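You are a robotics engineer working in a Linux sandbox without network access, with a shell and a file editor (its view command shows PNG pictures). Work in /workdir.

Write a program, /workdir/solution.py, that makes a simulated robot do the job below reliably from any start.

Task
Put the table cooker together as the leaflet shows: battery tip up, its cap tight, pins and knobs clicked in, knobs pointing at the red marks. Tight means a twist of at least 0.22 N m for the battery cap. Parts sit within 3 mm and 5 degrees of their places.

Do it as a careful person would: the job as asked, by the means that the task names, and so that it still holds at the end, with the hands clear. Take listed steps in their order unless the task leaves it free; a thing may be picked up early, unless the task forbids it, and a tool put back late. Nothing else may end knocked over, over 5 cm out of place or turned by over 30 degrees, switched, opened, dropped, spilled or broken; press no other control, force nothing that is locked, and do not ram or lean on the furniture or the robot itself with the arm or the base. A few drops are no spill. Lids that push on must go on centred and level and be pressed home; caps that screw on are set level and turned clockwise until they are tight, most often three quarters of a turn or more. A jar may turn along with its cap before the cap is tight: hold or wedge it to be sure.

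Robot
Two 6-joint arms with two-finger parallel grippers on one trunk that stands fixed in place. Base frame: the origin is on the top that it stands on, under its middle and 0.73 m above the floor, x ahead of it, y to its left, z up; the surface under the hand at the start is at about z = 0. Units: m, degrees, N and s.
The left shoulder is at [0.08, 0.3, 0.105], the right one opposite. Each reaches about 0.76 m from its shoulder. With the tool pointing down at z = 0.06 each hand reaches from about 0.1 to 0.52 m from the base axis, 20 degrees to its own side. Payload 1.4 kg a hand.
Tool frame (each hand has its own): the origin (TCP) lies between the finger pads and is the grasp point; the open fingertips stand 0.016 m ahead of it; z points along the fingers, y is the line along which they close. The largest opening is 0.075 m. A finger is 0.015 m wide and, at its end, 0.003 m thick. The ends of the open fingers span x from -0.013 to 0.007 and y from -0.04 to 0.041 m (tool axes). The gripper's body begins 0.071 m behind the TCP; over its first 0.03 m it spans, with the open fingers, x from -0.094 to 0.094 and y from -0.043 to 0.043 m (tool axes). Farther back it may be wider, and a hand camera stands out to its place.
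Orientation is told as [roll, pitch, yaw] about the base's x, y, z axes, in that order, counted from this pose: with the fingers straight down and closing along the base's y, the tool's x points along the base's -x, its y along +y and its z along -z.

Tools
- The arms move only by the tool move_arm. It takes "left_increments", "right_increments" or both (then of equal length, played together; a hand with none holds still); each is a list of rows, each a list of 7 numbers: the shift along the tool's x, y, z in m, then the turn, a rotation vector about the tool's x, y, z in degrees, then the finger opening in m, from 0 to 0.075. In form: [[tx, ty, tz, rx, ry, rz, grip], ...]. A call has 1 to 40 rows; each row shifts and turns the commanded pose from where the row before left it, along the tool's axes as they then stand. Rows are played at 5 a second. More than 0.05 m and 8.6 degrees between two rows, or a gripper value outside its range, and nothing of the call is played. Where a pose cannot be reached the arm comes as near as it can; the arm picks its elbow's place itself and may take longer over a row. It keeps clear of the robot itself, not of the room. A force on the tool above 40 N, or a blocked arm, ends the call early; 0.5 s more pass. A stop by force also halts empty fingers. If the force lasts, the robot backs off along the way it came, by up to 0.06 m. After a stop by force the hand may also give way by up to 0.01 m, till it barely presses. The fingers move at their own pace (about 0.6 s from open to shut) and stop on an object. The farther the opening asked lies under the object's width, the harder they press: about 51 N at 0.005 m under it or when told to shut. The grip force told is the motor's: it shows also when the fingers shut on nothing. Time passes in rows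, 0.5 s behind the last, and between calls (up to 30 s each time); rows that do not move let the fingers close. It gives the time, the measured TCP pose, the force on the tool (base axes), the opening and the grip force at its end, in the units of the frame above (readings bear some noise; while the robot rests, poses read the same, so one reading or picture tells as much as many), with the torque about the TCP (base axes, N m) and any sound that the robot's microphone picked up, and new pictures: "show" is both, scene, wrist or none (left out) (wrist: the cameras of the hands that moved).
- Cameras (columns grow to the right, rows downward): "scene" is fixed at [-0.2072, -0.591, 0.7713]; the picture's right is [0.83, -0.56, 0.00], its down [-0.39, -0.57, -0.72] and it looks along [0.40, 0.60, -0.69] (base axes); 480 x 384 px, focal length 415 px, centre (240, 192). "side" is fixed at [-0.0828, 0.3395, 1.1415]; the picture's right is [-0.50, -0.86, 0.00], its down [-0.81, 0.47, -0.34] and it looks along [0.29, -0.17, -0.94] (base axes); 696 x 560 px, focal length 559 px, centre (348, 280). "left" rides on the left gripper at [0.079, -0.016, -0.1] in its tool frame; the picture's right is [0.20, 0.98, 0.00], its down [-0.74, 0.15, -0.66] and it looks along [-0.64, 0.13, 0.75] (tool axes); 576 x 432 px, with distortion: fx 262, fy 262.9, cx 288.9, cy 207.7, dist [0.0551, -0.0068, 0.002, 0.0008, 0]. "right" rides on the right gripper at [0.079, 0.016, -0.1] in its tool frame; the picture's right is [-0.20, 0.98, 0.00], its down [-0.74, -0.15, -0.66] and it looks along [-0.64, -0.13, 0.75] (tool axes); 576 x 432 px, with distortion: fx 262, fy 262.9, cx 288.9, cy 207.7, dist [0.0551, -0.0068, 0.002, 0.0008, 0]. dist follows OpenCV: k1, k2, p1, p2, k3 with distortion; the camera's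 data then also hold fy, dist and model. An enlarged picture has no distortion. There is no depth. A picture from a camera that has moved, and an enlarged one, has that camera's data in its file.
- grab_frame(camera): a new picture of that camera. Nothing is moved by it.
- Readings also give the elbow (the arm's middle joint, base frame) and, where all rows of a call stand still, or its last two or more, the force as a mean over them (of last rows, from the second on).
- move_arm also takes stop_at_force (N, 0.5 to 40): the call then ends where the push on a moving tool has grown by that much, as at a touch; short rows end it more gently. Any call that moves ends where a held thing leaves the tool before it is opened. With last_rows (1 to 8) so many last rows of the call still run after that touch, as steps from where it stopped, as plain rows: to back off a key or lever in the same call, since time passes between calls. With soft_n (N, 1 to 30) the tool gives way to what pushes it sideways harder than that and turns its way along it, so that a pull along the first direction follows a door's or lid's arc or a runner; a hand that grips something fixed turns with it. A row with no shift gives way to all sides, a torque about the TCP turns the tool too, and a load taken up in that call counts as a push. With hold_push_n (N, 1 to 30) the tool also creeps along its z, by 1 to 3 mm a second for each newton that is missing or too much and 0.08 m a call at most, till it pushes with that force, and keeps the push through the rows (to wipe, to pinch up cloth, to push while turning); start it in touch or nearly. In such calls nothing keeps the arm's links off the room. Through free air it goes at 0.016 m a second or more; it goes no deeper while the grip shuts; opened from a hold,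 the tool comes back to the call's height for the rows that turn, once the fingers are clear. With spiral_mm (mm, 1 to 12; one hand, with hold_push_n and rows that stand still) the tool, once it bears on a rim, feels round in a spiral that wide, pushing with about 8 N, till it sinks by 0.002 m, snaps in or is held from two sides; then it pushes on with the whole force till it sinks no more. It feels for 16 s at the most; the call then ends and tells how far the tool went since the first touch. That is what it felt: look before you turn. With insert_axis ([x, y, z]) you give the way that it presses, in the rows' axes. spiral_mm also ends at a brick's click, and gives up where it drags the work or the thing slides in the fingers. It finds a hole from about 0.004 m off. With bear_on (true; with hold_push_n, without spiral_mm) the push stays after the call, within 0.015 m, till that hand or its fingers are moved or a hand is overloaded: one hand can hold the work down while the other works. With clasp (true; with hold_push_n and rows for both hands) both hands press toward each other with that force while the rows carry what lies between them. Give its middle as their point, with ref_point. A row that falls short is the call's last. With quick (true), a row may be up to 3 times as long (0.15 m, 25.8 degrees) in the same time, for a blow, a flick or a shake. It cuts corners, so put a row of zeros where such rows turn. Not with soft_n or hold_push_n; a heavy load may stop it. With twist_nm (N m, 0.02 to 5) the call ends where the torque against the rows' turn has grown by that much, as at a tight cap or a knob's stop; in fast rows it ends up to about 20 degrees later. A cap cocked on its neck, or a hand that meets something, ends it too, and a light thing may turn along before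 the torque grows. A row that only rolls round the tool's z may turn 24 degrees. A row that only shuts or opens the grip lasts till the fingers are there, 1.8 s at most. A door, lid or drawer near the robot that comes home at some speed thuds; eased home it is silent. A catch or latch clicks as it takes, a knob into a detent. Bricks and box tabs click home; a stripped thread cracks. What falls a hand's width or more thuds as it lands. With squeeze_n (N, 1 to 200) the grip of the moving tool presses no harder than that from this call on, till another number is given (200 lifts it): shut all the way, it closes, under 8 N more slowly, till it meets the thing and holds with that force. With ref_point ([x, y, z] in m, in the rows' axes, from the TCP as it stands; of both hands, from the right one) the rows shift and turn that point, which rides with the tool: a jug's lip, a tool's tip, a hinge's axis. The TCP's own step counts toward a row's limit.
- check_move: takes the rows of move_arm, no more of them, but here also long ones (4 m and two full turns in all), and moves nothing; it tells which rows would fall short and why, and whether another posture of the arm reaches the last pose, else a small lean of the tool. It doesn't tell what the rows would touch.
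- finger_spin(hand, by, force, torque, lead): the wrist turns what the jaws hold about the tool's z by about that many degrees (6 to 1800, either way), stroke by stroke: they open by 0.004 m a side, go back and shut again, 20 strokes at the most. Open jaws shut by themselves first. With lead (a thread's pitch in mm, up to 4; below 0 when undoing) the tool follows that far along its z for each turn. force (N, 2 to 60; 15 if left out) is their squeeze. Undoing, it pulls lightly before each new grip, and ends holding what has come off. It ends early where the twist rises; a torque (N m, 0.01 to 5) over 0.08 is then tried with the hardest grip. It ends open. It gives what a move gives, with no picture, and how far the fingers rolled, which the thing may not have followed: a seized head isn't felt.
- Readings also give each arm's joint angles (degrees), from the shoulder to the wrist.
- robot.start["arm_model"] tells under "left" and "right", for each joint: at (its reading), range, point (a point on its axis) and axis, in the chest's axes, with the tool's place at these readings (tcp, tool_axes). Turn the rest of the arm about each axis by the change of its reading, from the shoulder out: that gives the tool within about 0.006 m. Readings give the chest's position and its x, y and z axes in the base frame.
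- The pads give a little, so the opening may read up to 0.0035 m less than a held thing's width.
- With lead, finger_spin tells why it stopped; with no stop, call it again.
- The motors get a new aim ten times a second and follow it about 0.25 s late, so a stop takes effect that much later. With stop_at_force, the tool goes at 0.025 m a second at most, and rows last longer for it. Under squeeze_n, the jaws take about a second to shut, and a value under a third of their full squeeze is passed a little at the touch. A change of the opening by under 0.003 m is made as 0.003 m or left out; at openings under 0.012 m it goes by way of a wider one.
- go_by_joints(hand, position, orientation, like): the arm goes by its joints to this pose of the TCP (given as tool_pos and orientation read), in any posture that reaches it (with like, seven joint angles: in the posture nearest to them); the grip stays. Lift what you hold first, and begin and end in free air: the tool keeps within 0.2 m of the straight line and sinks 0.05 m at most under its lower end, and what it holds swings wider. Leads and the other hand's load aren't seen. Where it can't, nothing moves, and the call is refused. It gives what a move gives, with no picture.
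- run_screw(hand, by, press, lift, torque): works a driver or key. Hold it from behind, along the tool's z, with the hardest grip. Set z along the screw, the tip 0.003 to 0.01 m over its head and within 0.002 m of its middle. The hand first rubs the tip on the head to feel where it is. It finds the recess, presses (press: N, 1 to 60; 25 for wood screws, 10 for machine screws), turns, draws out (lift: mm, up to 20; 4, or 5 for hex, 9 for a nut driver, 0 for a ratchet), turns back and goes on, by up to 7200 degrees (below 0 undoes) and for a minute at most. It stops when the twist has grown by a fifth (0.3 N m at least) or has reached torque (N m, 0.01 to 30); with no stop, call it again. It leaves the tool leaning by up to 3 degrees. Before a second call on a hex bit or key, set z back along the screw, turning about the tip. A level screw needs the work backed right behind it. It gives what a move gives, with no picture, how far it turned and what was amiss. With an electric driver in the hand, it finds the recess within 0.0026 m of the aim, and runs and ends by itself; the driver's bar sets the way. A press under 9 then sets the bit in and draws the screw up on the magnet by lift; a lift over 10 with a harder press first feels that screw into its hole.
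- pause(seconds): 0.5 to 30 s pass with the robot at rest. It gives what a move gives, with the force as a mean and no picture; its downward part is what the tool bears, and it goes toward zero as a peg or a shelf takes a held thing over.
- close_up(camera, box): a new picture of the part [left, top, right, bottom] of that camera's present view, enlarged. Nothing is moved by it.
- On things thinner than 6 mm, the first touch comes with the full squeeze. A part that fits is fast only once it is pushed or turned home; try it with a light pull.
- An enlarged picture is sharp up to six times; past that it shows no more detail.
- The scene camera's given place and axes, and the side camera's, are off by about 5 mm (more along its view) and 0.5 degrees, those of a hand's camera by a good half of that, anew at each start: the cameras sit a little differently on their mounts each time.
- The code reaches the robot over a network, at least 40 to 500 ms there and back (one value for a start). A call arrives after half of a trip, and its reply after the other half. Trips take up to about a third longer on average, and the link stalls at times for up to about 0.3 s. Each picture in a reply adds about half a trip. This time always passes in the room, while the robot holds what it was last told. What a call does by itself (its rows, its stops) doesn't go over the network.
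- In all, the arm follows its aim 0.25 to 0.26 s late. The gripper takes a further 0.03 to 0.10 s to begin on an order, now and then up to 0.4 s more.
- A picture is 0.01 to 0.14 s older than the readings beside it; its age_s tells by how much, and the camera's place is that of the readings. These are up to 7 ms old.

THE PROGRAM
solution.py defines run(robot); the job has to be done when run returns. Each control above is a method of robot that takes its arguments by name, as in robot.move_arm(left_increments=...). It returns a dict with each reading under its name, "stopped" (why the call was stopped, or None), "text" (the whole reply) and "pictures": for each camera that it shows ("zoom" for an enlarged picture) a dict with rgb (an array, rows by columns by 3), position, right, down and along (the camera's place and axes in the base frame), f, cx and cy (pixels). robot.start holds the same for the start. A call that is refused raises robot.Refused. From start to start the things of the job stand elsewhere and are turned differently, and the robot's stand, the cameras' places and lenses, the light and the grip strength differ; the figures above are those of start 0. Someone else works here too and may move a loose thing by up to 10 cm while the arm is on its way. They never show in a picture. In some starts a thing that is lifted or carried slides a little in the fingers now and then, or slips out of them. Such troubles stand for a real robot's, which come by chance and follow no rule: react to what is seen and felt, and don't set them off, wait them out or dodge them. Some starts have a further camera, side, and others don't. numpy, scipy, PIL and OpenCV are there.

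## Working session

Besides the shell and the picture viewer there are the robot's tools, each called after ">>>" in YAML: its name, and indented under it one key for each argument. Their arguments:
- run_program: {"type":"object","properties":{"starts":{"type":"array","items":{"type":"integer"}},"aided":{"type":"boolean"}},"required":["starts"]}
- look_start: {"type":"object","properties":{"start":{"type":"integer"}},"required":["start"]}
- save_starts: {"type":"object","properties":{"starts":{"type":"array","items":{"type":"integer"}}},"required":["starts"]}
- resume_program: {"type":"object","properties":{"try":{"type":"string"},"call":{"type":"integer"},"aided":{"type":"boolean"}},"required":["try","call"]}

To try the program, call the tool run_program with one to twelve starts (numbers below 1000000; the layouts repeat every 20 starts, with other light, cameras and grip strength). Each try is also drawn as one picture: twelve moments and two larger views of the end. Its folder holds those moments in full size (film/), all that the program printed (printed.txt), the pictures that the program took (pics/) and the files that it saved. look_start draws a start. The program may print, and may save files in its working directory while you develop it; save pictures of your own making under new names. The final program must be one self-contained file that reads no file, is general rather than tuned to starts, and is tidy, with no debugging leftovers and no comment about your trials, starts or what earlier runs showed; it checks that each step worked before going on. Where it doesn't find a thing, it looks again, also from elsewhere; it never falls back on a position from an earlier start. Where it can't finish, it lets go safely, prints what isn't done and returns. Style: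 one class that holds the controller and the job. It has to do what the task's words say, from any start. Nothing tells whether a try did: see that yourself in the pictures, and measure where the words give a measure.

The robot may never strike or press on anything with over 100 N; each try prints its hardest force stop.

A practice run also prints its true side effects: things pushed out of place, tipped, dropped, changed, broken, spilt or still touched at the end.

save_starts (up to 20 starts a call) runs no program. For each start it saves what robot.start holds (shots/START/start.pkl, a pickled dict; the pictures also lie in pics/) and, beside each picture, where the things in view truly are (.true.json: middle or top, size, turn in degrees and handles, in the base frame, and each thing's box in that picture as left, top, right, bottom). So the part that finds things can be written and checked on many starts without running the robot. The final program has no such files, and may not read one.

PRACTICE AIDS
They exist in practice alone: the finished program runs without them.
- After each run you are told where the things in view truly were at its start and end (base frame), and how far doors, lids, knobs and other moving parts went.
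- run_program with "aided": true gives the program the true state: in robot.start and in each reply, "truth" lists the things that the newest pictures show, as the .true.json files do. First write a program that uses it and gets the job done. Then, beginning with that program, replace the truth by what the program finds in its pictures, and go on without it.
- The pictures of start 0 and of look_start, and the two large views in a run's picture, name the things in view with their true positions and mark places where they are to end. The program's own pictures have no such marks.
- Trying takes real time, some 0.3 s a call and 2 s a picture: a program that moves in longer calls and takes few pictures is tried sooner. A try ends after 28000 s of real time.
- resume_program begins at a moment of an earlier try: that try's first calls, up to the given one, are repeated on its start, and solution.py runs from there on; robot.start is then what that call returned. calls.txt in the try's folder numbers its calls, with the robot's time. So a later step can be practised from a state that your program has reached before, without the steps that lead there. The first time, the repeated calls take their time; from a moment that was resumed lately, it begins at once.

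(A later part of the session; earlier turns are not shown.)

```bash
cd /workdir/dev; cat src/1_base.py src/3_shapes.py
```

```text
"""Put the table cooker together as its leaflet shows.

The hand cameras find the things by colour and measure them by fitting their
edges. Views of the cooker calibrate both arms. Each part is then fetched with
a planned grasp, lined up over its seat, eased in and checked in a picture.
Lengths are in metres and angles in radians; shapes are drawn in millimetres.
"""
from contextlib import suppress
from itertools import product
from types import SimpleNamespace as Record

import cv2
import numpy as np
from scipy.optimize import least_squares
from scipy.sparse.csgraph import dijkstra
from scipy.spatial import ConvexHull, cKDTree
from scipy.spatial.transform import Rotation

MM, DEG = 1e-3, np.pi / 180
X, Y, Z = np.eye(3)
norm, inv = np.linalg.norm, np.linalg.inv


# ---------------------------------------------------------------- poses

def pose(R=np.eye(3), p=(0, 0, 0)):
    p = np.asarray(p, float)
    T = np.zeros(np.broadcast_shapes(R.shape[:-2], p.shape[:-1]) + (4, 4))
    T[..., :3, :3], T[..., :3, 3], T[..., 3, 3] = R, p, 1
    return T


def shift(x=0, y=0, z=0):
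    return pose(p=np.stack(np.broadcast_arrays(x, y, z), -1))


def turn(axis, angle):
    """Rotation about the x, y or z axis (0, 1, 2), as a pose."""
    T = pose(p=np.zeros(np.shape(angle) + (3,)))
    i, j = (axis + 1) % 3, (axis + 2) % 3
    T[..., i, i] = T[..., j, j] = np.cos(angle)
    T[..., j, i], T[..., i, j] = np.sin(angle), -np.sin(angle)
    return T


def apply(T, points):
    return np.asarray(points) @ np.swapaxes(T[..., :3, :3], -1, -2) + (
        T[:3, 3] if T.ndim == 2 else T[..., None, :3, 3])


def nudge(T, step):
    """T moved by a shift and a rotation vector in its own axes."""
    return T @ pose(Rotation.from_rotvec(step[..., 3:]).as_matrix(), step[..., :3])


def offset(A, B):
    """The nudge that takes A to B."""
    D = inv(A) @ B
    return np.concatenate([D[..., :3, 3], Rotation.from_matrix(D[..., :3, :3]).as_rotvec()], -1)


def swing(a, b):
    """The shortest rotation that takes direction a to direction b."""
    axis = np.cross(a, b)
    angle = np.arctan2(norm(axis), a @ b)
    return pose(Rotation.from_rotvec(axis / (norm(axis) + 1e-12) * angle).as_matrix())


def yaw_of(T):
    return np.arctan2(T[1, 0], T[0, 0])


def upright(T, z=0):
    return shift(T[0, 3], T[1, 3], z) @ turn(2, yaw_of(T))


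def raised(tools, height):
    """Tool poses drawn back by a height, as nearly upward as the plane of the fingers allows."""
    up = Z - tools[..., 2:3, 1] * tools[..., :3, 1]
    return pose(p=up * np.asarray(height)[..., None] / norm(up, axis=-1, keepdims=True)) @ tools


def carry_over(T):
    """Matrix that expresses a small nudge of a frame in the frame T inside it."""
    R, p = T[:3, :3], T[:3, 3]
    return np.block([[R.T, R.T @ np.cross(np.eye(3), p).T], [np.zeros((3, 3)), R.T]])


def spread(shifts, turns, frame=np.eye(4)):
    """Covariance of a pose that is uncertain by so many mm and degrees in the given frame."""
    sigma = np.r_[np.ones(3) * shifts * MM, np.ones(3) * turns * DEG]
    A = carry_over(inv(frame)) * sigma
    return A @ A.T


# ---------------------------------------------------------------- the arms

SHOULDER = {'left': shift(.06, .3, .105), 'right': shift(.06, -.3, .105)}
UPPER_ARM, FOREARM, WRIST_LINK, ELBOW_BEND = .264, .2522, .074, 13.76 * DEG
WRIST_IN_TOOL = np.array([-.044, 0, -.1663])
DOWN = turn(1, np.pi)
JOINT_MIN = np.radians([-148, -88, 2, -88, -88, -118])
JOINT_MAX = np.radians([148, 118, 175, 88, 88, 118])
STIFFNESS = np.array([80, 80, 80, 10, 10, 10.])
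OPEN = .075


def links(root, q):
    """Frames of the turret, upper arm, forearm, wrist and tool."""
    q0, q1, q2, q3, q4, q5 = np.moveaxis(q, -1, 0)
    turret = root @ turn(2, q0)
    upper = turret @ shift(.02) @ turn(1, q1 - np.pi / 2)
    fore = upper @ shift(UPPER_ARM) @ turn(1, q2 - ELBOW_BEND)
    wrist = fore @ shift(FOREARM) @ turn(1, q3 + ELBOW_BEND - np.pi / 2) @ shift(z=-WRIST_LINK)
    tool = wrist @ turn(0, -q4) @ turn(2, -q5) @ DOWN @ pose(p=-WRIST_IN_TOOL)
    return turret, upper, fore, wrist, tool


def forward(root, q):
    return links(root, q)[-1]


def inverse(root, T):
    """Joint angles for tool poses, and how far they stay inside their limits."""
    T = inv(root) @ T
    wrist = T[..., :3, 3] + T[..., :3, :3] @ WRIST_IN_TOOL
    q0 = np.arctan2(wrist[..., 1], wrist[..., 0])
    M = turn(2, -q0) @ T @ DOWN
    pitch = np.arctan2(M[..., 0, 2], M[..., 2, 2])
    q4 = np.arcsin(np.clip(M[..., 1, 2], -1, 1))
    q5 = -np.arctan2(M[..., 1, 0], M[..., 1, 1])
    radius = norm(wrist[..., :2], axis=-1)
    r, z = radius - .02 + WRIST_LINK * np.sin(pitch), wrist[..., 2] + WRIST_LINK * np.cos(pitch)
    cosine = (r * r + z * z - UPPER_ARM ** 2 - FOREARM ** 2) / (2 * UPPER_ARM * FOREARM)
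    bend = np.arccos(np.clip(cosine, -1, 1))
    q1 = np.pi / 2 - np.arctan2(z, r) - np.arctan2(FOREARM * np.sin(bend),
                                                   UPPER_ARM + FOREARM * np.cos(bend))
    q2 = bend + ELBOW_BEND
    q = np.stack([q0, q1, q2, pitch + np.pi - q1 - q2, q4, q5], -1)
    room = np.minimum(q - JOINT_MIN, JOINT_MAX - q).min(-1)
    return q, np.minimum.reduce([room, bend - .3, 10 * (radius - .06)])


def jacobian(root, q):
    """Shift and turn of the TCP in base axes for each joint's motion."""
    T = forward(root, q)
    J = offset(T, forward(root, q + 1e-6 * np.eye(6))).T / 1e-6
    return np.kron(np.eye(2), T[:3, :3]) @ J


def dead_band(q):
    """How far friction lets each joint trail its command; it grows with the load."""
    turret, upper, fore, wrist, _ = links(np.eye(4), q)
    shoulder, elbow, hand = [(link - turret)[:3, 3] @ turret[:3, 0] for link in (upper, fore, wrist)]
    at_elbow = 21 * (hand - elbow)
    at_shoulder = at_elbow + 31 * (elbow - shoulder)
    return np.radians([.3, .17 + .13 * abs(at_shoulder), .17 + .13 * abs(at_elbow), .75, .8, .7])


# ---------------------------------------------------------------- the things

TOP = 56
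COPPER_SOCKET, WHITE_SOCKET = (-26, 26), (-26, -26)
NECK, TIMER, GAS = (66.1, -137), (-4, -137), (-62, -137)


def cooker_shape():
    """Origin on the table under the burner, x toward the gas inlet."""
    solids = [block(slab((-100, 100), (-177, 93), (8, TOP), 14, 1.5), 'light'),
              turned(tube(0, 46, TOP, TOP + 5, 1.55), 'light'),
              turned(tube(0, 6.9, TOP + 5, TOP + 30.8, 1.2), 'brass'),
              turned(tube(17.1, 19.45, TOP, TOP + 9.2, .45), 'dark', NECK)]
    for at, colour in ((COPPER_SOCKET, 'copper'), (WHITE_SOCKET, 'light')):
        solids.append(turned(tube(3.05, 6.95, TOP + 5, TOP + 15, .8, .85), colour, at))
    for x, y in (TIMER, GAS):
        solids += [turned(tube(0, 11, TOP, TOP + 4, 1), 'light', (x, y)),
                   turned(tube(0, 3.9, TOP + 4, TOP + 21.9, .8), 'brass', (x, y)),
                   patch([(x + 23.1, y), (x + 29.1, y - 4.8), (x + 29.1, y + 4.8)], TOP, 'red')]
    return solids


def guard_shape():
    solids = [turned(tube(66.4, 70.5, 0, 22), 'dark')]
    for T in turn(2, np.arange(4) * np.pi / 2):
        slot = apply(T, box((53.6, 64.2), (-3.3, 3.3), (0, 0)))
        solids += [block(apply(T, box((50, 66.9), (-7.5, 7.5), (0, 22))), 'dark'),
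                   patch(slot[:, :2], 22, 'dark')]
    return solids


def rest_shape():
    """Origin under the tenon, x along the arm."""
    side = plate([(-7.7, 15.2), (10.7, 15.2), (10.5, 42.5), (30.2, 48.9), (30.2, 56), (-4.4, 56), (-9.4, 51)], 3, .8)
    leg, arm = [block(np.vstack(side[i]), 'dark') for i in ([0, 1, 2, 5, 6], [2, 3, 4, 5])]
    return joined(leg, arm) + [block(box((-5, 5), (-3, 3), (0, 15.3)), 'dark')]


def knob_shape(colour):
    """x along the white stripe."""
    return [turned(tube(0, 15, 0, 11, .85), colour), turned(tube(0, 14.25, 11, 12.85, .5, 0, .5), colour),
            block(box((-13.9, 13.9), (-4.2, 4.2), (10.85, 25), 1.35), colour),
            patch(list(product((2.7, 12.8), (-1.33, 1.33))), 25, 'light')]


def pin_shape(colour, tip, length):
    return [turned([(0, 0), (2.2, 0), (3, .8), (3, 9), (0, 9)], None),
            turned(tube(0, 5.5, 9, 29.2, .8, 0, .8), colour), turned(tube(0, tip, 29.2, length), None)]


SHAPES = {
    'cooker': cooker_shape(),
    'rack': [block(slab((-154.7, 79.2), (-47.3, 16.5), (0, 18.7), 5.5, .85), 'brown')],
    'drip pan': [turned([(47.15, 0), (73.1, 0), (73.1, 9.6), (79.5, 18), (78.2, 18), (72.4, 9.6),
                         (72.4, 1.3), (47.15, 1.3)], 'light')],
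    'copper pin': pin_shape('copper', 2.4, 36.8),
    'white pin': pin_shape('light', 1, 34.8),
    'burner head': [turned([(7.45, 0), (27, 0), (28, 1), (28, 15), (27, 16), (20, 16), (20, 19.3),
                            (19.3, 20), (17.7, 20), (17, 19.3), (17, 16), (8.45, 16), (7.45, 15)], 'light')],
    'flame ring': [turned(tube(20.3, 28.8, 0, 12, .85, .85, .9), 'brass')],
    'crown': [turned(tube(7.45, 13, 0, 22, .8, .8, .8), 'brass')],
    'ring cover': [turned([(18.5, 5), (28, 5), (29.5, 6.5), (29.5, 10.5), (28, 12), (18.5, 12), (17, 10.5), (17, 6.5)], 'dark'),
                   turned(tube(17, 19.5, 0, 5), 'dark')],
    'crown cover': [turned(tube(0, 14.5, 6, 14, 1.5, 0, 1.5), 'dark'), turned(tube(0, 6.75, 0, 6), 'dark')],
    'wind guard': guard_shape(),
    'pot rest': rest_shape(),
    'battery': [turned(tube(0, 16.5, 0, 42), 'blue'), turned(tube(0, 16.5, 42, 59, .5), 'brass'),
                turned(tube(0, 4.5, 59, 61), None)],
    'cap': [turned(tube(0, 22.5, 0, 17.6, .9), 'dark')],
    'collar': [turned(tube(11.55, 22, 0, 8, 1.8), 'light', smooth=(2, 3))],
    'black knob': knob_shape('dark'),
    'red knob': knob_shape('red'),
}
RACK_PITCH = 38 * MM
RACK_SLOTS = shift((np.arange(4) - 1.5) * RACK_PITCH, 0, 4 * MM) @ turn(2, -np.pi / 2)
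FULL_RACK = SHAPES['rack'] + [solid for T in RACK_SLOTS for solid in moved(SHAPES['pot rest'], T)]

# The leaflet's steps: each part with its seat on the cooker (x, y, z in mm, and its turn in degrees).
STEPS = [('drip pan', 0, 0, TOP, 0), ('copper pin', *COPPER_SOCKET, 62, 0), ('white pin', *WHITE_SOCKET, 62, 0),
         ('burner head', 0, 0, 61, 0), ('flame ring', 0, 0, 77, 0), ('crown', 0, 0, 77, 0),
         ('ring cover', 0, 0, 84, 0), ('crown cover', 0, 0, 93, 0), ('wind guard', 0, 0, 57.3, 45),
         *[('pot rest', -61.2 * np.cos(a * DEG), -61.2 * np.sin(a * DEG), 64, a) for a in (45, 135, -135, -45)],
         ('battery', *NECK, 14.5, 0), ('cap', *NECK, TOP + 1, 0), ('collar', *TIMER, TOP, 0), ('collar', *GAS, TOP, 0),
         ('black knob', *GAS, 64.5, 0), ('red knob', *TIMER, 64.5, 0)]
PINS, KNOBS = ('copper pin', 'white pin'), ('black knob', 'red knob')
LOOSE = ('drip pan', 'wind guard', 'pot rest')
TURN_STEP = {'wind guard': 90, 'pot rest': 360, 'black knob': 360, 'red knob': 360}


def symmetries(kind, T):
    """The poses that leave a part as it is at T."""
    step = TURN_STEP.get(kind, 10)
    return T @ turn(2, np.arange(0, 360, step) * DEG)


def unturned(kind, T, like):
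    """The pose T of a round part, turned about its own axis as little as may be from another pose."""
    return T if kind in TURN_STEP else pose((swing(like[:3, 2], T[:3, 2]) @ like)[:3, :3], T[:3, 3])


def apart(kind, A, B, length, angle):
    """Whether two poses of a part differ by more than a length or an angle."""
    middle = pose(p=middle_of(kind))
    error = offset(A @ middle, unturned(kind, B, A) @ middle)
    return norm(error[:3]) > length or norm(error[3:]) > angle


def lying_poses(kind):
    """The ways in which a loose part lies on the table."""
    if kind in PINS:
        heading, slope = np.array(list(product(range(0, 360, 20), (0, 22, -22)))).T * DEG
        return (shift(z=5.5 * MM + abs(slope) * .012) @ turn(2, heading) @ turn(1, np.pi / 2 + slope)
                @ pose(p=-middle_of(kind)))
    return turn(2, np.arange(0, 360 if kind in KNOBS else 90 if kind == 'wind guard' else 1, 15) * DEG)


def look_alikes(kind, T):
    """A pose, and the one end for end if the part looks much the same that way."""
    middle = pose(p=middle_of(kind))
    if kind in KNOBS or kind in PINS and T[2, 2] < .7:
        return [T, T @ middle @ turn(2 if kind in KNOBS else 0, np.pi) @ inv(middle)]
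    return [T]


def middle_of(kind):
    return np.mean(bounds(SHAPES[kind]), 0)


def laid_down(kind, T):
    """A measured pose, set right by the table if the part lies on it."""
    if apply(T, SKINS[kind][:, :3])[:, 2].min() > .012 or kind not in PINS and T[2, 2] < np.cos(5 * DEG):
        return T
    if kind not in PINS:
        return upright(T)
    middle, heading, slope = apply(T, middle_of(kind)), np.arctan2(T[1, 2], T[0, 2]), -np.arcsin(T[2, 2])
    if abs(slope) < 8 * DEG:
        middle[2], slope = 5.5 * MM, 0
    return pose(p=middle) @ turn(2, heading) @ turn(1, np.pi / 2 + slope) @ pose(p=-middle_of(kind))


# The main colour and the width of each kind of loose part.
LOOKS = {kind: (SHAPES[kind][1 if kind in PINS else 0].colour, np.ptp(bounds(SHAPES[kind]), axis=0)[0])
         for kind, *_ in STEPS if kind != 'pot rest'}

# For each kind: how far above its seat it starts to engage (mm), and the push that sets it home (N).
FITS = {'drip pan': (15, 0), 'copper pin': (9, 33), 'white pin': (9, 33), 'burner head': (26, 0),
        'flame ring': (4, 0), 'crown': (10, 0), 'ring cover': (5, 0), 'crown cover': (6, 0), 'wind guard': (17, 0),
        'pot rest': (15.5, 0), 'battery': (51, 0), 'cap': (9, 0), 'collar': (5, 0),
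        'black knob': (13.5, 33), 'red knob': (13.5, 33)}

# For each round kind: the height of the finger tips on it, and its width there (mm).
ROUND_GRIPS = {'burner head': (5, 56), 'flame ring': (2.5, 57.6), 'crown': (14.5, 26), 'ring cover': (6.3, 59),
               'crown cover': (7, 29), 'battery': (51, 33), 'cap': (4, 45), 'collar': (1.3, 44),
               'black knob': (2.5, 30), 'red knob': (2.5, 30)}


def pinch(frame, tilt, width, cost=0., lead=1., gap=9):
    """A grasp that closes along a frame's y with the finger tips at its origin, tilted camera side down."""
    corner = lead * 3.5 * np.clip(tilt / 30, -1, 1)
    rise = bool(lead) * (6.3 - abs(corner)) * np.sin(abs(tilt) * DEG)
    T = frame @ shift(z=rise * MM) @ DOWN @ turn(1, -tilt * DEG) @ shift((.7 - corner) * MM, 0, -16 * MM)
    return Record(T=T, width=width * MM, opening=min((width + 2 * gap) * MM, OPEN), cost=cost,
                  release=max(width + 7, 12.1) * MM)


def grasps_of(kind):
    """The ways to hold a part, as tool poses in its frame."""
    tilts, flips = (0, 10, -10, 20, -20, 30, 40), turn(2, np.array([0, np.pi]))
    if kind in ROUND_GRIPS:
        tips, width = ROUND_GRIPS[kind]
        return [pinch(R @ shift(z=tips * MM), tilt, width, (tilt / 25) ** 2) for tilt in tilts
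                for R in turn(2, np.arange(0, 360 if kind in KNOBS else 1, 15) * DEG)]
    if kind == 'drip pan':
        flare = shift(0, 74 * MM, 10.8 * MM) @ turn(0, -27 * DEG)
        return [pinch(flare @ R, tilt, 2.5, (tilt / 20) ** 2, gap=7) for tilt in (0, 12, -12) for R in flips]
    if kind == 'wind guard':
        return [pinch(turn(2, a * DEG) @ shift(0, 68.4 * MM, 15.5 * MM) @ R, tilt, 4.3, (tilt / 25) ** 2, gap=3.9)
                for tilt in tilts for a in (25, 45, 65) for R in flips]
    if kind == 'pot rest':
        return [pinch(shift(2 * MM, 0, 32 * MM) @ R, tilt, 6, (tilt / 40) ** 2, gap=7)
                for tilt in range(-40, 51, 10) for R in flips]
    across = [pinch(shift(np.sign(tilt) * (4.3 - 6.3 * abs(np.cos(tilt * DEG))) * MM, 0,
                          (19 - 4.5 * np.cos(tilt * DEG)) * MM), tilt, 11, lead=0, gap=5)
              for size in (*range(35, 66, 5), 75, 90, 105, 120, 135) for tilt in (size, -size)]
    return across


GRASPS = {kind: grasps_of(kind) for kind in FITS}

# A finger's section at three heights: z, back x, front x, inner face (back, front), thickness.
FINGER = np.array([(16, -7, 5.6, 0, 0, 2.54), (-10.85, -28.3, 6, .4, -.3, 7.1),
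                   (-55.5, -72.2, 5.7, 3.9, 2.5, 25.9)])
PALM = block(box((-95, 8), (-45, 45), (-100, -62)))


def finger_shapes(opening):
    """The two fingers in the tool frame."""
    levels = np.array([[(front, b, z), (front, thick, z), (back, a, z), (back, thick * (1 if z > 0 else .8), z)]
                       for z, back, front, a, b, thick in FINGER]) + Y * opening / 2 / MM
    solids = [block(np.vstack(levels[k:k + 2]) * [1, sign, 1], creases=False) for sign in (1, -1) for k in (0, 1)]
    for s in solids:
        heights = s.edges[:, :2, 2]
        keep_edges(s, (np.ptp(heights, axis=1) > MM) | (heights[:, 0] > 0))
    return solids


def beads(start, end, radius):
    """A row of balls (x, y, z, radius), given in mm."""
    count = int(norm(np.subtract(end, start)) / max(.8 * radius, 3)) + 2
    return np.c_[np.linspace(start, end, count), np.full(count, radius)] * MM


def finger_balls():
    rows = []
    for z in (14.8, 12, 9, 5.5, 2, -2, -7, -13, -20, -28, -37, -47, -57):
        _, back, front, _, inner, outer = [np.interp(-z, -FINGER[:, 0], column) for column in FINGER.T]
        r = (outer - inner) / 2
        rows.append(beads((back + r, inner + r, z), (front - r, inner + r, z), r))
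    return np.vstack(rows)


FINGER_BALLS = finger_balls()
LINK_BALLS = [beads((0, 0, -70), (15, 0, 5), 48),
              beads((70, 0, 0), (264, 0, 0), 44),
              np.vstack([beads((0, 0, 0), (40, 0, 50), 42), beads((70, 0, 42), (252, 0, 0), 38)]),
              np.vstack([beads((0, 0, 50), (0, 0, 0), 38), beads((40, 0, 0), (78, 0, 0), 38)]),
              np.vstack([beads((-44, 0, -170), (-44, 0, -115), 36), beads((-10, 0, -150), (75, 0, -125), 16),
                         beads((86, -14, -108), (86, 14, -108), 22)]
                        + [beads((-80, y, -82), (-8, y, -82), 23) for y in (-27, 0, 27)])]


def hand_balls(opening):
    finger = FINGER_BALLS + [0, opening / 2, 0, 0]
    return np.vstack([finger, finger * [1, -1, 1, 1], LINK_BALLS[-1]])


def skin(solids, step=5 * MM):
    """Balls of no size along the edges of a shape."""
    points = np.vstack([outline(solids, eye, step)[0] for eye in (Z + .01 * X, .01 * X - Z)])
    points = points[np.unique((points / step).round(), axis=0, return_index=True)[1]]
    return np.c_[points, np.zeros(len(points))]


SKINS = {kind: skin(solids) for kind, solids in SHAPES.items()}


def place_balls(T, balls):
    centres = apply(T, balls[:, :3])
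    return np.concatenate([centres, np.broadcast_to(balls[:, 3:], centres.shape[:-1] + (1,))], -1)
```

```bash
cd /workdir/dev; cat src/6_class.py src/7_survey.py
```

```text
# ---------------------------------------------------------------- the room

CELLS = grid((-.14, .86), (-.6, .92), 5 * MM)
POLE = np.vstack([beads((0, 0, 10), (0, 0, 60), 58), beads((-25, 0, 100), (-160, 0, 640), 34)])
BASE_PLATES = [block(box((22, 98), (y - 103, y + 103), (0, 8)), 'dark') for y in (300, -300)]
PARK = np.radians([15, -30, 95, 80, 0, 0])
DETOUR = 2.5
RECOGNISED = .52
JOINT_WEIGHT = np.array([1, 1, 1, .6, .5, .4])


WALLS = [block(box((0, 2e3), (-3e3, 1e3), (0, 2e3))), block(box((-2e3, 1e3), (0, 2e3), (0, 2e3)))]
TABLE_DEPTH, LEAFLET_WIDTH = .8, .42


def leaflet_shape(foot, ys):
    """A leaflet and its stand, from the x of its foot and the y of its sides."""
    return block([(foot / MM + x, y / MM, z) for y in ys for x, z in ((0, 0), (149, 257), (160, 257), (170, 0))])


def find_corner(blue, seen):
    """The corner between the front and the left wall, from where the table's hue ends."""
    steps = [(np.roll(blue, -1, k) - np.roll(blue, 1, k)) * np.roll(seen, -1, k) * np.roll(seen, 1, k) for k in (0, 1)]
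    places, found = np.arange(.55, .9, MM), []
    for R in turn(2, np.arange(-6, 6, .25) * DEG):
        along = np.moveaxis(CELLS @ R[:3, :3], -1, 0)
        lines = [cv2.GaussianBlur(np.histogram(a, places, weights=np.tanh(step / .08))[0], (1, 0), 1, sigmaY=3).ravel()
                 for a, step in zip(along, steps)]
        found.append((np.max(lines, 1), R @ shift(*places[np.argmax(lines, 1)])))
    strengths, corner = max(found, key=lambda f: f[0].sum())
    return corner if strengths.min() > 3 else None


def find_leaflets(paper, corner, cooker):
    """The leaflet behind the cooker, and whatever hides the front wall's foot at the table's far end."""
    cells, width = grid((-.3, -.05), (-1.4, 0), 5 * MM), round(LEAFLET_WIDTH / (5 * MM))
    paper = on_chart(paper, apply(corner, cells.reshape(-1, 3))).reshape(cells.shape[:2]).astype(np.float32)
    kernel = np.zeros((11, width + 12), np.float32)
    kernel[:3, 6:-6], kernel[3:, 6:-6], kernel[3:, :6], kernel[3:, -6:] = -1, 3 / 8, -3 / 8, -3 / 8
    match = cv2.filter2D(paper - .5, -1, kernel, anchor=(6, 3), borderType=cv2.BORDER_CONSTANT)
    behind = abs(cells[..., 1] + LEAFLET_WIDTH / 2 - (inv(corner) @ cooker)[1, 3]) < .15
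    row, column = np.unravel_index((match * behind).argmax(), match.shape)
    foot, side = cells[row, column, :2] - 2.5 * MM
    far = cells[0, np.argmax(np.cumsum(paper[row + 2:, :column + 1].mean(0) - .75)), 1]
    return [leaflet_shape(foot, (side, side + LEAFLET_WIDTH)), leaflet_shape(foot, (-2, far))]


def on_chart(values, points):
    """The values of the cells under the points."""
    index = ((points - CELLS[0, 0])[:, :2] / (5 * MM)).round().astype(int)
    return values[tuple(np.clip(index, 0, np.array(values.shape) - 1).T)]


def without(things, others):
    return [thing for thing in things if not any(thing is other for other in others)]


def read_joints(reply, side):
    R = Rotation.from_euler('xyz', reply[side + '_orientation'], degrees=True).as_matrix()
    return inverse(SHOULDER[side], pose(R, reply[side + '_tool_pos']) @ DOWN)[0]


def interpolate(start, end, stride, angle):
    """Postures from start to end, so close that hand and wrist move by stride and turn by angle."""
    *_, wrist, tool = links(np.eye(4), np.linspace(start, end, 9))
    steps = offset(tool[:-1], tool[1:])
    count = 8 * max(norm(steps[:, :3], axis=1).max() / stride, norm(steps[:, 3:], axis=1).max() / angle,
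                    norm(np.diff(wrist[:, :3, 3], axis=0), axis=1).max() / stride)
    return np.linspace(start, end, int(count) + 2)


class CookerJob:
    """The controller of both arms and the job that it does."""

    def __init__(self, robot):
        self.robot, self.reply = robot, robot.start
        self.random = np.random.default_rng(1)
        self.arms = [self.new_arm(side) for side in SHOULDER]
        self.left, self.right = self.arms
        self.cooker = Record(name='cooker', kind='cooker', T=None)
        self.rack = Record(name='rack', kind='rack', T=None)
        self.parts = [Record(name=kind, kind=kind, seat=shift(x * MM, y * MM, z * MM) @ turn(2, angle * DEG),
                             T=None, merit=0, done=False) for kind, x, y, z, angle in STEPS]
        self.wide_views, self.examined = [], []
        self.room = Record(T=shift(.6, .54), solids=WALLS + [leaflet_shape(-.21, (-2, 0))], screens=[])
        self.chart, self.clutter, self.headroom = np.zeros(CELLS.shape), None, .115

    def new_arm(self, side):
        reading, picture = read_joints(self.reply, side), self.reply['pictures'][side]
        mount = inv(forward(SHOULDER[side], reading)) @ told_pose(picture)
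        return Record(side=side, home=reading, reading=reading, aim=reading, zero=np.zeros(6), sag=np.zeros(6), grip=OPEN,
                      told_root=SHOULDER[side], root=SHOULDER[side], told_mount=mount, mount=mount,
                      lens=make_view(picture, mount), wood=None,
                      park=PARK * [1 if side == 'left' else -1, 1, 1, 1, 1, 1],
                      part=None, hold=None, anchor=None, grasp=None, cooker_sights=[], finger_sights=[])

    # ------------------------------------------------------------ readings and pictures

    def call(self, control, **arguments):
        reply = getattr(self.robot, control)(**arguments)
        if 'left_tool_pos' in reply:
            self.reply = reply
            for arm in self.arms:
                arm.reading = read_joints(reply, arm.side)
        return reply

    def joints(self, arm):
        return arm.reading + arm.zero

    def tool(self, arm):
        return forward(arm.root, self.joints(arm))

    def opening(self, arm):
        return self.reply[arm.side + '_opening']

    def other(self, arm):
        return self.right if arm is self.left else self.left

    def picture(self, arm, points=None):
        """A view from the hand's camera, enlarged round the points if there are any."""
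        if points is None:
            picture = self.call('grab_frame', camera=arm.side)['pictures'][arm.side]
        else:
            size = arm.lens.size
            pixels = np.clip(project(arm.lens, apply(inv(self.tool(arm) @ arm.mount), points)), 0, size)
            half = size * np.clip((np.ptp(pixels, axis=0) / size).max() / 2, 1 / 12, .5)
            middle = np.clip((pixels.min(0) + pixels.max(0)) / 2, half, size - half)
            frame = np.r_[middle - half, middle + half].round().astype(int).tolist()
            picture = self.call('close_up', camera=arm.side, box=frame)['pictures']['zoom']
        arm.reading = inverse(arm.told_root, told_pose(picture) @ inv(arm.told_mount))[0]
        view = make_view(picture, self.tool(arm) @ arm.mount, arm.wood)
        view.arm, view.reading = arm, arm.reading
        return view

    # ------------------------------------------------------------ what is in the way

    def things(self, skip=()):
        """All that is known to stand on the table or to sit on the cooker."""
        placed = [thing for thing in (self.cooker, self.rack, *self.parts) if thing.T is not None]
        return without(placed, [*skip, *(arm.part for arm in self.arms)])

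    def scenery(self, arm, skip=()):
        """Solids and poses of the things, the hand and what it holds."""
        tool = self.tool(arm)
        found = [(SHAPES[thing.kind], thing.T) for thing in self.things(skip)]
        found.append((finger_shapes(self.opening(arm)) + [PALM], tool))
        if arm.part and without([arm.part], skip):
            found.append((SHAPES[arm.part.kind], tool @ arm.hold))
        return found

    def arm_balls(self, arm, q=None):
        frames = links(arm.root, self.joints(arm) if q is None else q)
        return np.concatenate([place_balls(T, balls) for T, balls in zip(frames, LINK_BALLS)], -2)

    def robot_balls(self, arm):
        """The pole and the other arm."""
        other = self.other(arm)
        fingers = place_balls(self.tool(other), np.array([[-.015, 0, -.02, .06]]))
        return np.vstack([POLE, self.arm_balls(other), fingers])

    def gaps(self, arm, q, opening, load=None, skip=()):
        """For postures and each ball of links, fingers, hand and load: its gap to anything, and its height."""
        frames = links(arm.root, q)
        hand = hand_balls(opening) if load is None else np.vstack([hand_balls(opening), load])
        groups = [place_balls(T, balls) for T, balls in zip(frames, LINK_BALLS[:-1] + [hand])]
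        balls = np.concatenate(groups[:0:-1], 1)
        flat = balls.reshape(-1, 4)
        gap = np.minimum(self.room_at(flat[:, :3], skip) - flat[:, 3], ball_gap(flat, self.robot_balls(arm)))
        gap, fingers = gap.reshape(len(q), -1), 2 * len(FINGER_BALLS)
        outer = np.concatenate([groups[4][:, :fingers:9], groups[4][:, fingers:]], 1)
        inner = np.concatenate([groups[0], groups[1], groups[2][:, :-2]], 1)
        own = norm(outer[:, :, None, :3] - inner[:, None, :, :3], axis=3) - outer[..., 3:] - inner[:, None, :, 3]
        gap[:, -1] = np.minimum(gap[:, -1], own.min((1, 2)) + .012)
        return gap, (balls[..., 2] - balls[..., 3])[:, :-len(LINK_BALLS[1])]

    def clearance(self, arm, q, opening, load=None, skip=()):
        """For each posture, the least gap to anything and the least height over the table."""
        return [values.min(1) for values in self.gaps(arm, q, opening, load, skip)]

    def room_at(self, points, skip=()):
        """How far points are from the room and from all that stands on the table."""
        gap = np.minimum(distance(self.room.solids, apply(inv(self.room.T), points)), distance(BASE_PLATES, points))
        for thing in self.things(skip):
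            span = corners(SHAPES[thing.kind], thing.T)
            away = box_distance(span.min(0), span.max(0), points)
            near = away < np.minimum(gap, .08)
            if near.any():
                away[near] = distance(SHAPES[thing.kind], apply(inv(thing.T), points[near]))
            gap = np.minimum(gap, away)
        if self.clutter is not None:
            gap = np.minimum(gap, np.hypot(on_chart(self.clutter, points), np.maximum(points[:, 2] - .07, 0)))
        return gap

    def load(self, arm):
        return place_balls(arm.hold, SKINS[arm.part.kind]) if arm.part else None

    # ------------------------------------------------------------ moving

    def play(self, arm, aims, **options):
        """Command a row of joint postures; tells whether they all ran."""
        aims = np.clip(aims, JOINT_MIN + .5 * DEG, JOINT_MAX - .5 * DEG)
        poses = forward(arm.told_root, np.vstack([arm.aim, aims]))
        steps = offset(poses[:-1], poses[1:])
        rows = np.c_[steps[:, :3], steps[:, 3:] / DEG, np.full(len(steps), arm.grip)]
        for first in range(0, len(rows), 40):
            reply = self.call('move_arm', **{arm.side + '_increments': rows[first:first + 40].tolist()}, **options)
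            if reply['stopped']:
                arm.aim = arm.reading
                return False
        arm.aim = aims[-1]
        return True

    def move(self, arm, aims, **options):
        if not self.play(arm, aims, **options):
            raise RuntimeError(f'the {arm.side} arm was stopped: {self.reply["stopped"]}')

    def glide(self, arm, postures, rest=2):
        """Follow straight joint paths through true postures, slowing at each."""
        aims = [arm.aim]
        for q in postures:
            end = q - arm.zero + arm.sag
            count = int(1.3 * len(interpolate(aims[-1], end, .04, 7.5 * DEG))) + 1
            pace = np.minimum(np.minimum(np.arange(count) + 1, count - np.arange(count)), max(count / 5, 1))
            aims += list(aims[-1] + (end - aims[-1]) * (np.cumsum(pace) / pace.sum())[:, None])
        self.move(arm, aims[1:] + aims[-1:] * rest)

    def route(self, arm, goal):
        """Postures on a free way to the goal: the shortest through a lazily checked road map."""
        start, opening, load = self.joints(arm), max(self.opening(arm), arm.grip), self.load(arm)
        ends = np.array([start, goal])
        end_gaps, end_heights = self.clearance(arm, ends, opening, load)
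        end_points = forward(arm.root, ends)[:, :3, 3]

        def free(q):
            gap, height = self.clearance(arm, q, opening, load)
            away = norm((forward(arm.root, q)[:, None, :3, 3] - end_points)[..., :2], axis=2)
            return ((gap > np.minimum((end_gaps - 2 * MM - .2 * abs(end_gaps) + .2 * away).min(1), .018))
                    & (height > np.minimum((end_heights - 2 * MM + .6 * away).min(1), self.headroom)))

        nodes, checked = ends, {}
        for scatter in (0, .2, .35, .6, .9, .9):
            if scatter:
                mix = self.random.choice([0, 1, .3, .5, .7], (70, 1))
                fresh = start + mix * (goal - start) + scatter * self.random.normal(size=(70, 6))
                fresh[:, 1:4] += (PARK - fresh)[:, 1:4] * self.random.uniform(0, scatter, (70, 1))
                fresh = np.clip(fresh, JOINT_MIN + 3 * DEG, JOINT_MAX - 3 * DEG)
                nodes = np.vstack([nodes, fresh[self.well_posed(arm, fresh) & free(fresh)]])
            lengths = norm((nodes[:, None] - nodes) * JOINT_WEIGHT, axis=2) + .15
            for _ in range(120):
                for edge in [edge for edge, ok in checked.items() if not ok]:
                    lengths[edge] = lengths[edge[::-1]] = 0
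                before, path = dijkstra(lengths, indices=1, return_predecessors=True)[1], [0]
                if before[0] < 0:
                    break
                while path[-1] != 1:
                    path.append(before[path[-1]])
                for edge in zip(path, path[1:]):
                    if edge not in checked:
                        q = interpolate(*nodes[list(edge)], .012, 6 * DEG)
                        checked[edge] = self.well_posed(arm, q).all() and free(q[::4]).all() and free(q).all()
                    if not checked[edge]:
                        break
                else:
                    return nodes[path[1:]]
        raise RuntimeError(f'no free way for the {arm.side} arm')

    def shake_along(self, arm, tools, sizes):
        """Go through tool poses with a slight shake that frees the joints of their friction."""
        q, room = self.postures(arm, tools)
        if room[-1] < -2 * DEG:
            raise RuntimeError(f'the {arm.side} arm does not reach that far')
        wobble = (sizes * (-1) ** np.arange(len(q))[::-1])[:, None] * dead_band(q[-1]) * [1, 1, -1, 1, 1, 1]
        aims = np.vstack([q + wobble, q[-1]]) - arm.zero + arm.sag
        self.move(arm, np.vstack([interpolate(arm.aim, aims[0], .03, 7 * DEG)[1:-1], aims]), quick=True)

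    def ease(self, arm, target, speed=.02, rows=10):
        """Go straight to a tool pose and let the shake die away there over so many rows."""
        start = forward(arm.root, arm.aim + arm.zero - arm.sag)
        way = offset(start, target)
        count = int(max(norm(way[:3]) / (.2 * speed), norm(way[3:]) / (2 * DEG))) + 1
        tools = nudge(start, way * np.minimum(np.arange(1, count + rows + 1) / count, 1)[:, None])
        self.shake_along(arm, tools, np.r_[np.full(count, 2.6), np.linspace(2.6, 1.3, rows)])

    def settle(self, arm, target, tolerance, tries=5):
        """Bring the tool, or the part in it, to rest within a tolerance, learning how the joints sag."""
        goal, point = inverse(arm.root, target)[0], arm.hold if arm.part else np.eye(4)
        for _ in range(tries):
            self.ease(arm, target, speed=.04)
            error = offset(self.tool(arm) @ point, target @ point)
            miss = ((target - self.tool(arm)) @ point)[:3, 3]
            arm.sag = np.clip(arm.sag + .7 * (goal - self.joints(arm)), -2 * DEG, 2 * DEG)
            if max(norm(miss * [1, 1, .4]), .04 * norm(error[3:])) < tolerance:
                break
        return error

    def set_grip(self, arm, opening):
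        arm.grip = opening
        self.move(arm, [arm.aim])

    def well_posed(self, arm, q):
        """Which postures the arm will really take when it is told their tool poses."""
        again, room = inverse(arm.root, forward(arm.root, q))
        return (room > -4 * DEG) & (abs(again - q).max(-1) < 1e-4)

    def travel(self, arm, goal, rest=2):
        """Go to a posture, with the other arm out of the way."""
        self.park(self.other(arm))
        self.glide(arm, self.route(arm, goal), rest)

    def parked(self, arm):
        return abs(self.joints(arm) - arm.park).max() < 6 * DEG

    def park(self, arm):
        if not self.parked(arm):
            self.glide(arm, self.route(arm, arm.park), 0)

    def postures(self, arm, tools):
        """True joint angles for tool poses, and the room left at the joint limits."""
        q, room = inverse(arm.root, tools)
        return q, np.minimum(room + 3 * DEG, np.minimum(q - arm.zero - JOINT_MIN, JOINT_MAX - q + arm.zero).min(-1))

    # ------------------------------------------------------------ viewpoints

    def viewpoints(self, arm, targets, near, far, steep=40, count=60):
        """Free postures from which the camera sees one of the targets clear of the hand."""
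        uniform, tries = self.random.uniform, 6000
        target = targets[self.random.integers(len(targets), size=tries)]
        rise = np.arcsin(uniform(np.sin(steep * DEG), 1, tries))
        eye = (pose(p=target) @ turn(2, uniform(-np.pi, np.pi, tries)) @ turn(1, np.pi / 2 + rise)
               @ shift(z=-uniform(near, far, tries)) @ turn(2, uniform(-np.pi, np.pi, tries))
               @ turn(0, uniform(-24, -8, tries) * DEG) @ turn(1, uniform(-15, 15, tries) * DEG))
        q, room = self.postures(arm, eye @ inv(arm.mount))
        good = np.flatnonzero(room > 4 * DEG)[:3 * count]
        if len(good):
            gap, height = self.clearance(arm, q[good], arm.grip, self.load(arm))
            good = good[(gap > .02) & (height > self.headroom)][:count]
        return q[good], eye[good]

    def visible(self, arm, q, points, skip=(), screened=True):
        """Which points the hand's camera shows in a posture."""
        tool = forward(arm.root, q)
        eye = tool @ arm.mount
        shown = inside(arm.lens, project(arm.lens, apply(inv(eye), points)), 4)
        scenery = [(SHAPES[thing.kind], thing.T) for thing in self.things(skip)]
        scenery += [(finger_shapes(arm.grip) + [PALM], tool), (BASE_PLATES, np.eye(4))]
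        if screened:
            scenery.append((self.room.screens, self.room.T @ shift(y=.008)))
        shown[shown] = in_sight(scenery, points[shown], eye[:3, 3])
        balls = np.vstack([self.robot_balls(arm), self.arm_balls(arm, q)[:-len(LINK_BALLS[-1])]])
        shown[shown] = clear_of_balls(balls, points[shown], eye[:3, 3])
        return shown

    # ------------------------------------------------------------ calibration

    def find_large(self, view, solids, slack):
        """Search a whole picture for the cooker or the rack; slack is the camera's doubt in degrees."""
        best = Record(score=0)
        for T in spot_large(view, solids):
            doubt = spread(8, (slack, slack, 5)) + spread(2, slack, inv(T) @ view.T)
            found = fit(view, solids, T, T, doubt, widths=(7, 5, 3, 2, 1.2), spacing=4)
            found.score *= np.sqrt(likeness(view, solids, found.T))
            best = max(best, found, key=lambda f: f.score)
        return best

    def glimpse_cooker(self):
        """A first idea of the cooker's place, from the fixed cameras."""
        found = []
        for camera in ('scene', 'side'):
            if camera in self.robot.start['pictures']:
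                picture = self.call('grab_frame', camera=camera)['pictures'][camera]
                view = make_view(picture, told_pose(picture))
                view.wood = wood_shade([view])
                found.append(self.find_large(view, SHAPES['cooker'], .6))
        best = max(found, key=lambda f: f.score)
        self.cooker.T = upright(best.T) if best.score > .3 else None

    def calibrate(self, arm):
        """Look at the cooker and the fingers from varied postures, to learn the arm's true geometry."""
        solids, visited = SHAPES['cooker'], [self.joints(arm)]
        marks = grid((-.08, .09), (-.16, .08), .04, TOP * MM + MM).reshape(-1, 3)
        for _ in range(14):
            if len(arm.cooker_sights) == 6:
                return
            known = self.cooker.T is not None
            targets = apply(self.cooker.T, marks) if known else grid((.2, .5), (0, .4), .05).reshape(-1, 3)
            q, _ = self.viewpoints(arm, targets[[len(targets) // 2]], .2, .3 if arm is self.left else .5, 35)
            novelty = norm(q[:, None] - visited, axis=2).min(1)
            shown = np.array([self.visible(arm, p, targets).mean() for p in q])
            visited.append(q[np.argmax(np.minimum(novelty, 1.6) * np.minimum(shown, .85) ** 2)])
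            self.travel(arm, visited[-1], 5)
            wide = self.wide_view(arm)
            self.sight_fingers(arm, wide)
            found = self.sight_cooker(arm, wide)
            if found:
                arm.cooker_sights.append((wide.reading, inv(wide.T) @ found.T, found.doubt))
                self.solve_calibration(found.T)
        if len(arm.cooker_sights) < 4:
            raise RuntimeError(f'the {arm.side} camera cannot make out the cooker')

    def wide_view(self, arm):
        view = self.picture(arm)
        self.wide_views.append(view)
        arm.wood = view.wood = wood_shade([v for v in self.wide_views if v.arm is arm][:6])
        return view

    def sight_fingers(self, arm, view):
        """Measure where the camera sits on the hand from the outline of the open fingers."""
        solids, T = finger_shapes(OPEN), self.tool(arm)
        for _, start in slide(view, solids, T, 12, cell=2):
            found = fit(view, solids, start, T, spread(3, .3, arm.mount), widths=(4, 3, 2, 1.5, 1, 1), spacing=4)
            if found.score > .65:
                arm.finger_sights.append((inv(view.T) @ found.T, found.doubt))

    def sight_cooker(self, arm, view):
        """The cooker's pose as a camera that is not yet calibrated sees it."""
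        solids, hand = SHAPES['cooker'], self.scenery(arm)[-1:]
        best = Record(score=0)
        if self.cooker.T is not None:
            doubt = spread(10, 2) + spread(5, 4, inv(self.cooker.T) @ view.T)
            for _, T in slide(view, solids, self.cooker.T, 42, hand, count=2):
                found = fit(view, solids, T, self.cooker.T, doubt, hand, (10, 7, 5, 3, 2, 1.2), 4)
                best = max(best, found, key=lambda f: f.score)
        if best.score < .6:
            best = self.find_large(view, solids, 3)
            if best.score < .3:
                return None
        close = self.picture(arm, corners(solids, best.T))
        found = fit(close, solids, best.T, best.T, spread(10, 3), hand, (4, 3, 2, 1.3, 1, 1))
        found.T = view.T @ inv(close.T) @ found.T
        view.reading = close.reading
        return found if found.score > .55 else None

    def solve_calibration(self, seen):
        """Fit the joints' zeros, the mounts of cameras and arms and the cooker's place to all sights so far."""
        guess = upright(seen)
        per_arm = np.repeat([.6 * DEG, 2.3 * DEG, 3 * MM, .3 * DEG, 2.5 * MM, .6 * DEG], [3, 3, 3, 3, 3, 2])
        scale = np.r_[.1, .1, .2, per_arm, per_arm]

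        def geometry(arm, zero, mount, home_error, lean):
            # The readings are nearly right about where the hand stands in its home posture.
            root = nudge(arm.told_root, np.r_[0, 0, 0, lean, 0])
            drift = (forward(root, arm.home + zero) - forward(arm.told_root, arm.home))[:3, 3]
            return zero, nudge(arm.told_mount, mount), pose(p=home_error - drift) @ root

        def unpack(x):
            x = x * scale
            return guess @ shift(*x[:2]) @ turn(2, x[2]), [
                geometry(arm, *np.split(own, [6, 12, 15])) for arm, own in zip(self.arms, x[3:].reshape(2, -1))]

        def stacked(sights, slack):
            *values, T, doubt = map(np.array, zip(*sights))
            doubt = doubt + [spread(*slack, inv(U)) for U in T]
            return *values, T, inv(np.linalg.cholesky(doubt))

        cooker_sights = [a.cooker_sights and stacked(a.cooker_sights, (.5, .15)) for a in self.arms]
        finger_sights = [a.finger_sights and stacked(a.finger_sights, (.1, .02)) for a in self.arms]

        def misfit(x):
            cooker, arms = unpack(x)
            residuals = [x]
            for arm, (zero, mount, root), of_cooker, of_fingers in zip(self.arms, arms, cooker_sights, finger_sights):
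                if of_cooker:
                    readings, T, whiten = of_cooker
                    error = offset(T, inv(forward(root, readings + zero) @ mount) @ cooker)
                    residuals.append((whiten @ error[..., None]).ravel())
                if of_fingers:
                    T, whiten = of_fingers
                    residuals.append((whiten @ offset(T, inv(mount))[..., None]).ravel())
            return np.concatenate(residuals)

        solution = least_squares(misfit, 0 * scale, loss='soft_l1', f_scale=2)
        self.cooker.T, arms = unpack(solution.x)
        for arm, geometry in zip(self.arms, arms):
            arm.zero, arm.mount, arm.root = geometry
        return solution.fun[len(scale):]

    def prepare(self):
        """Draw both hands in and up, then calibrate both arms."""
        for arm in self.arms:
            self.glide(arm, [np.r_[arm.reading[0], PARK[1:]], arm.park], 0)
        self.glimpse_cooker()
        for arm in self.arms:
            self.calibrate(arm)
```

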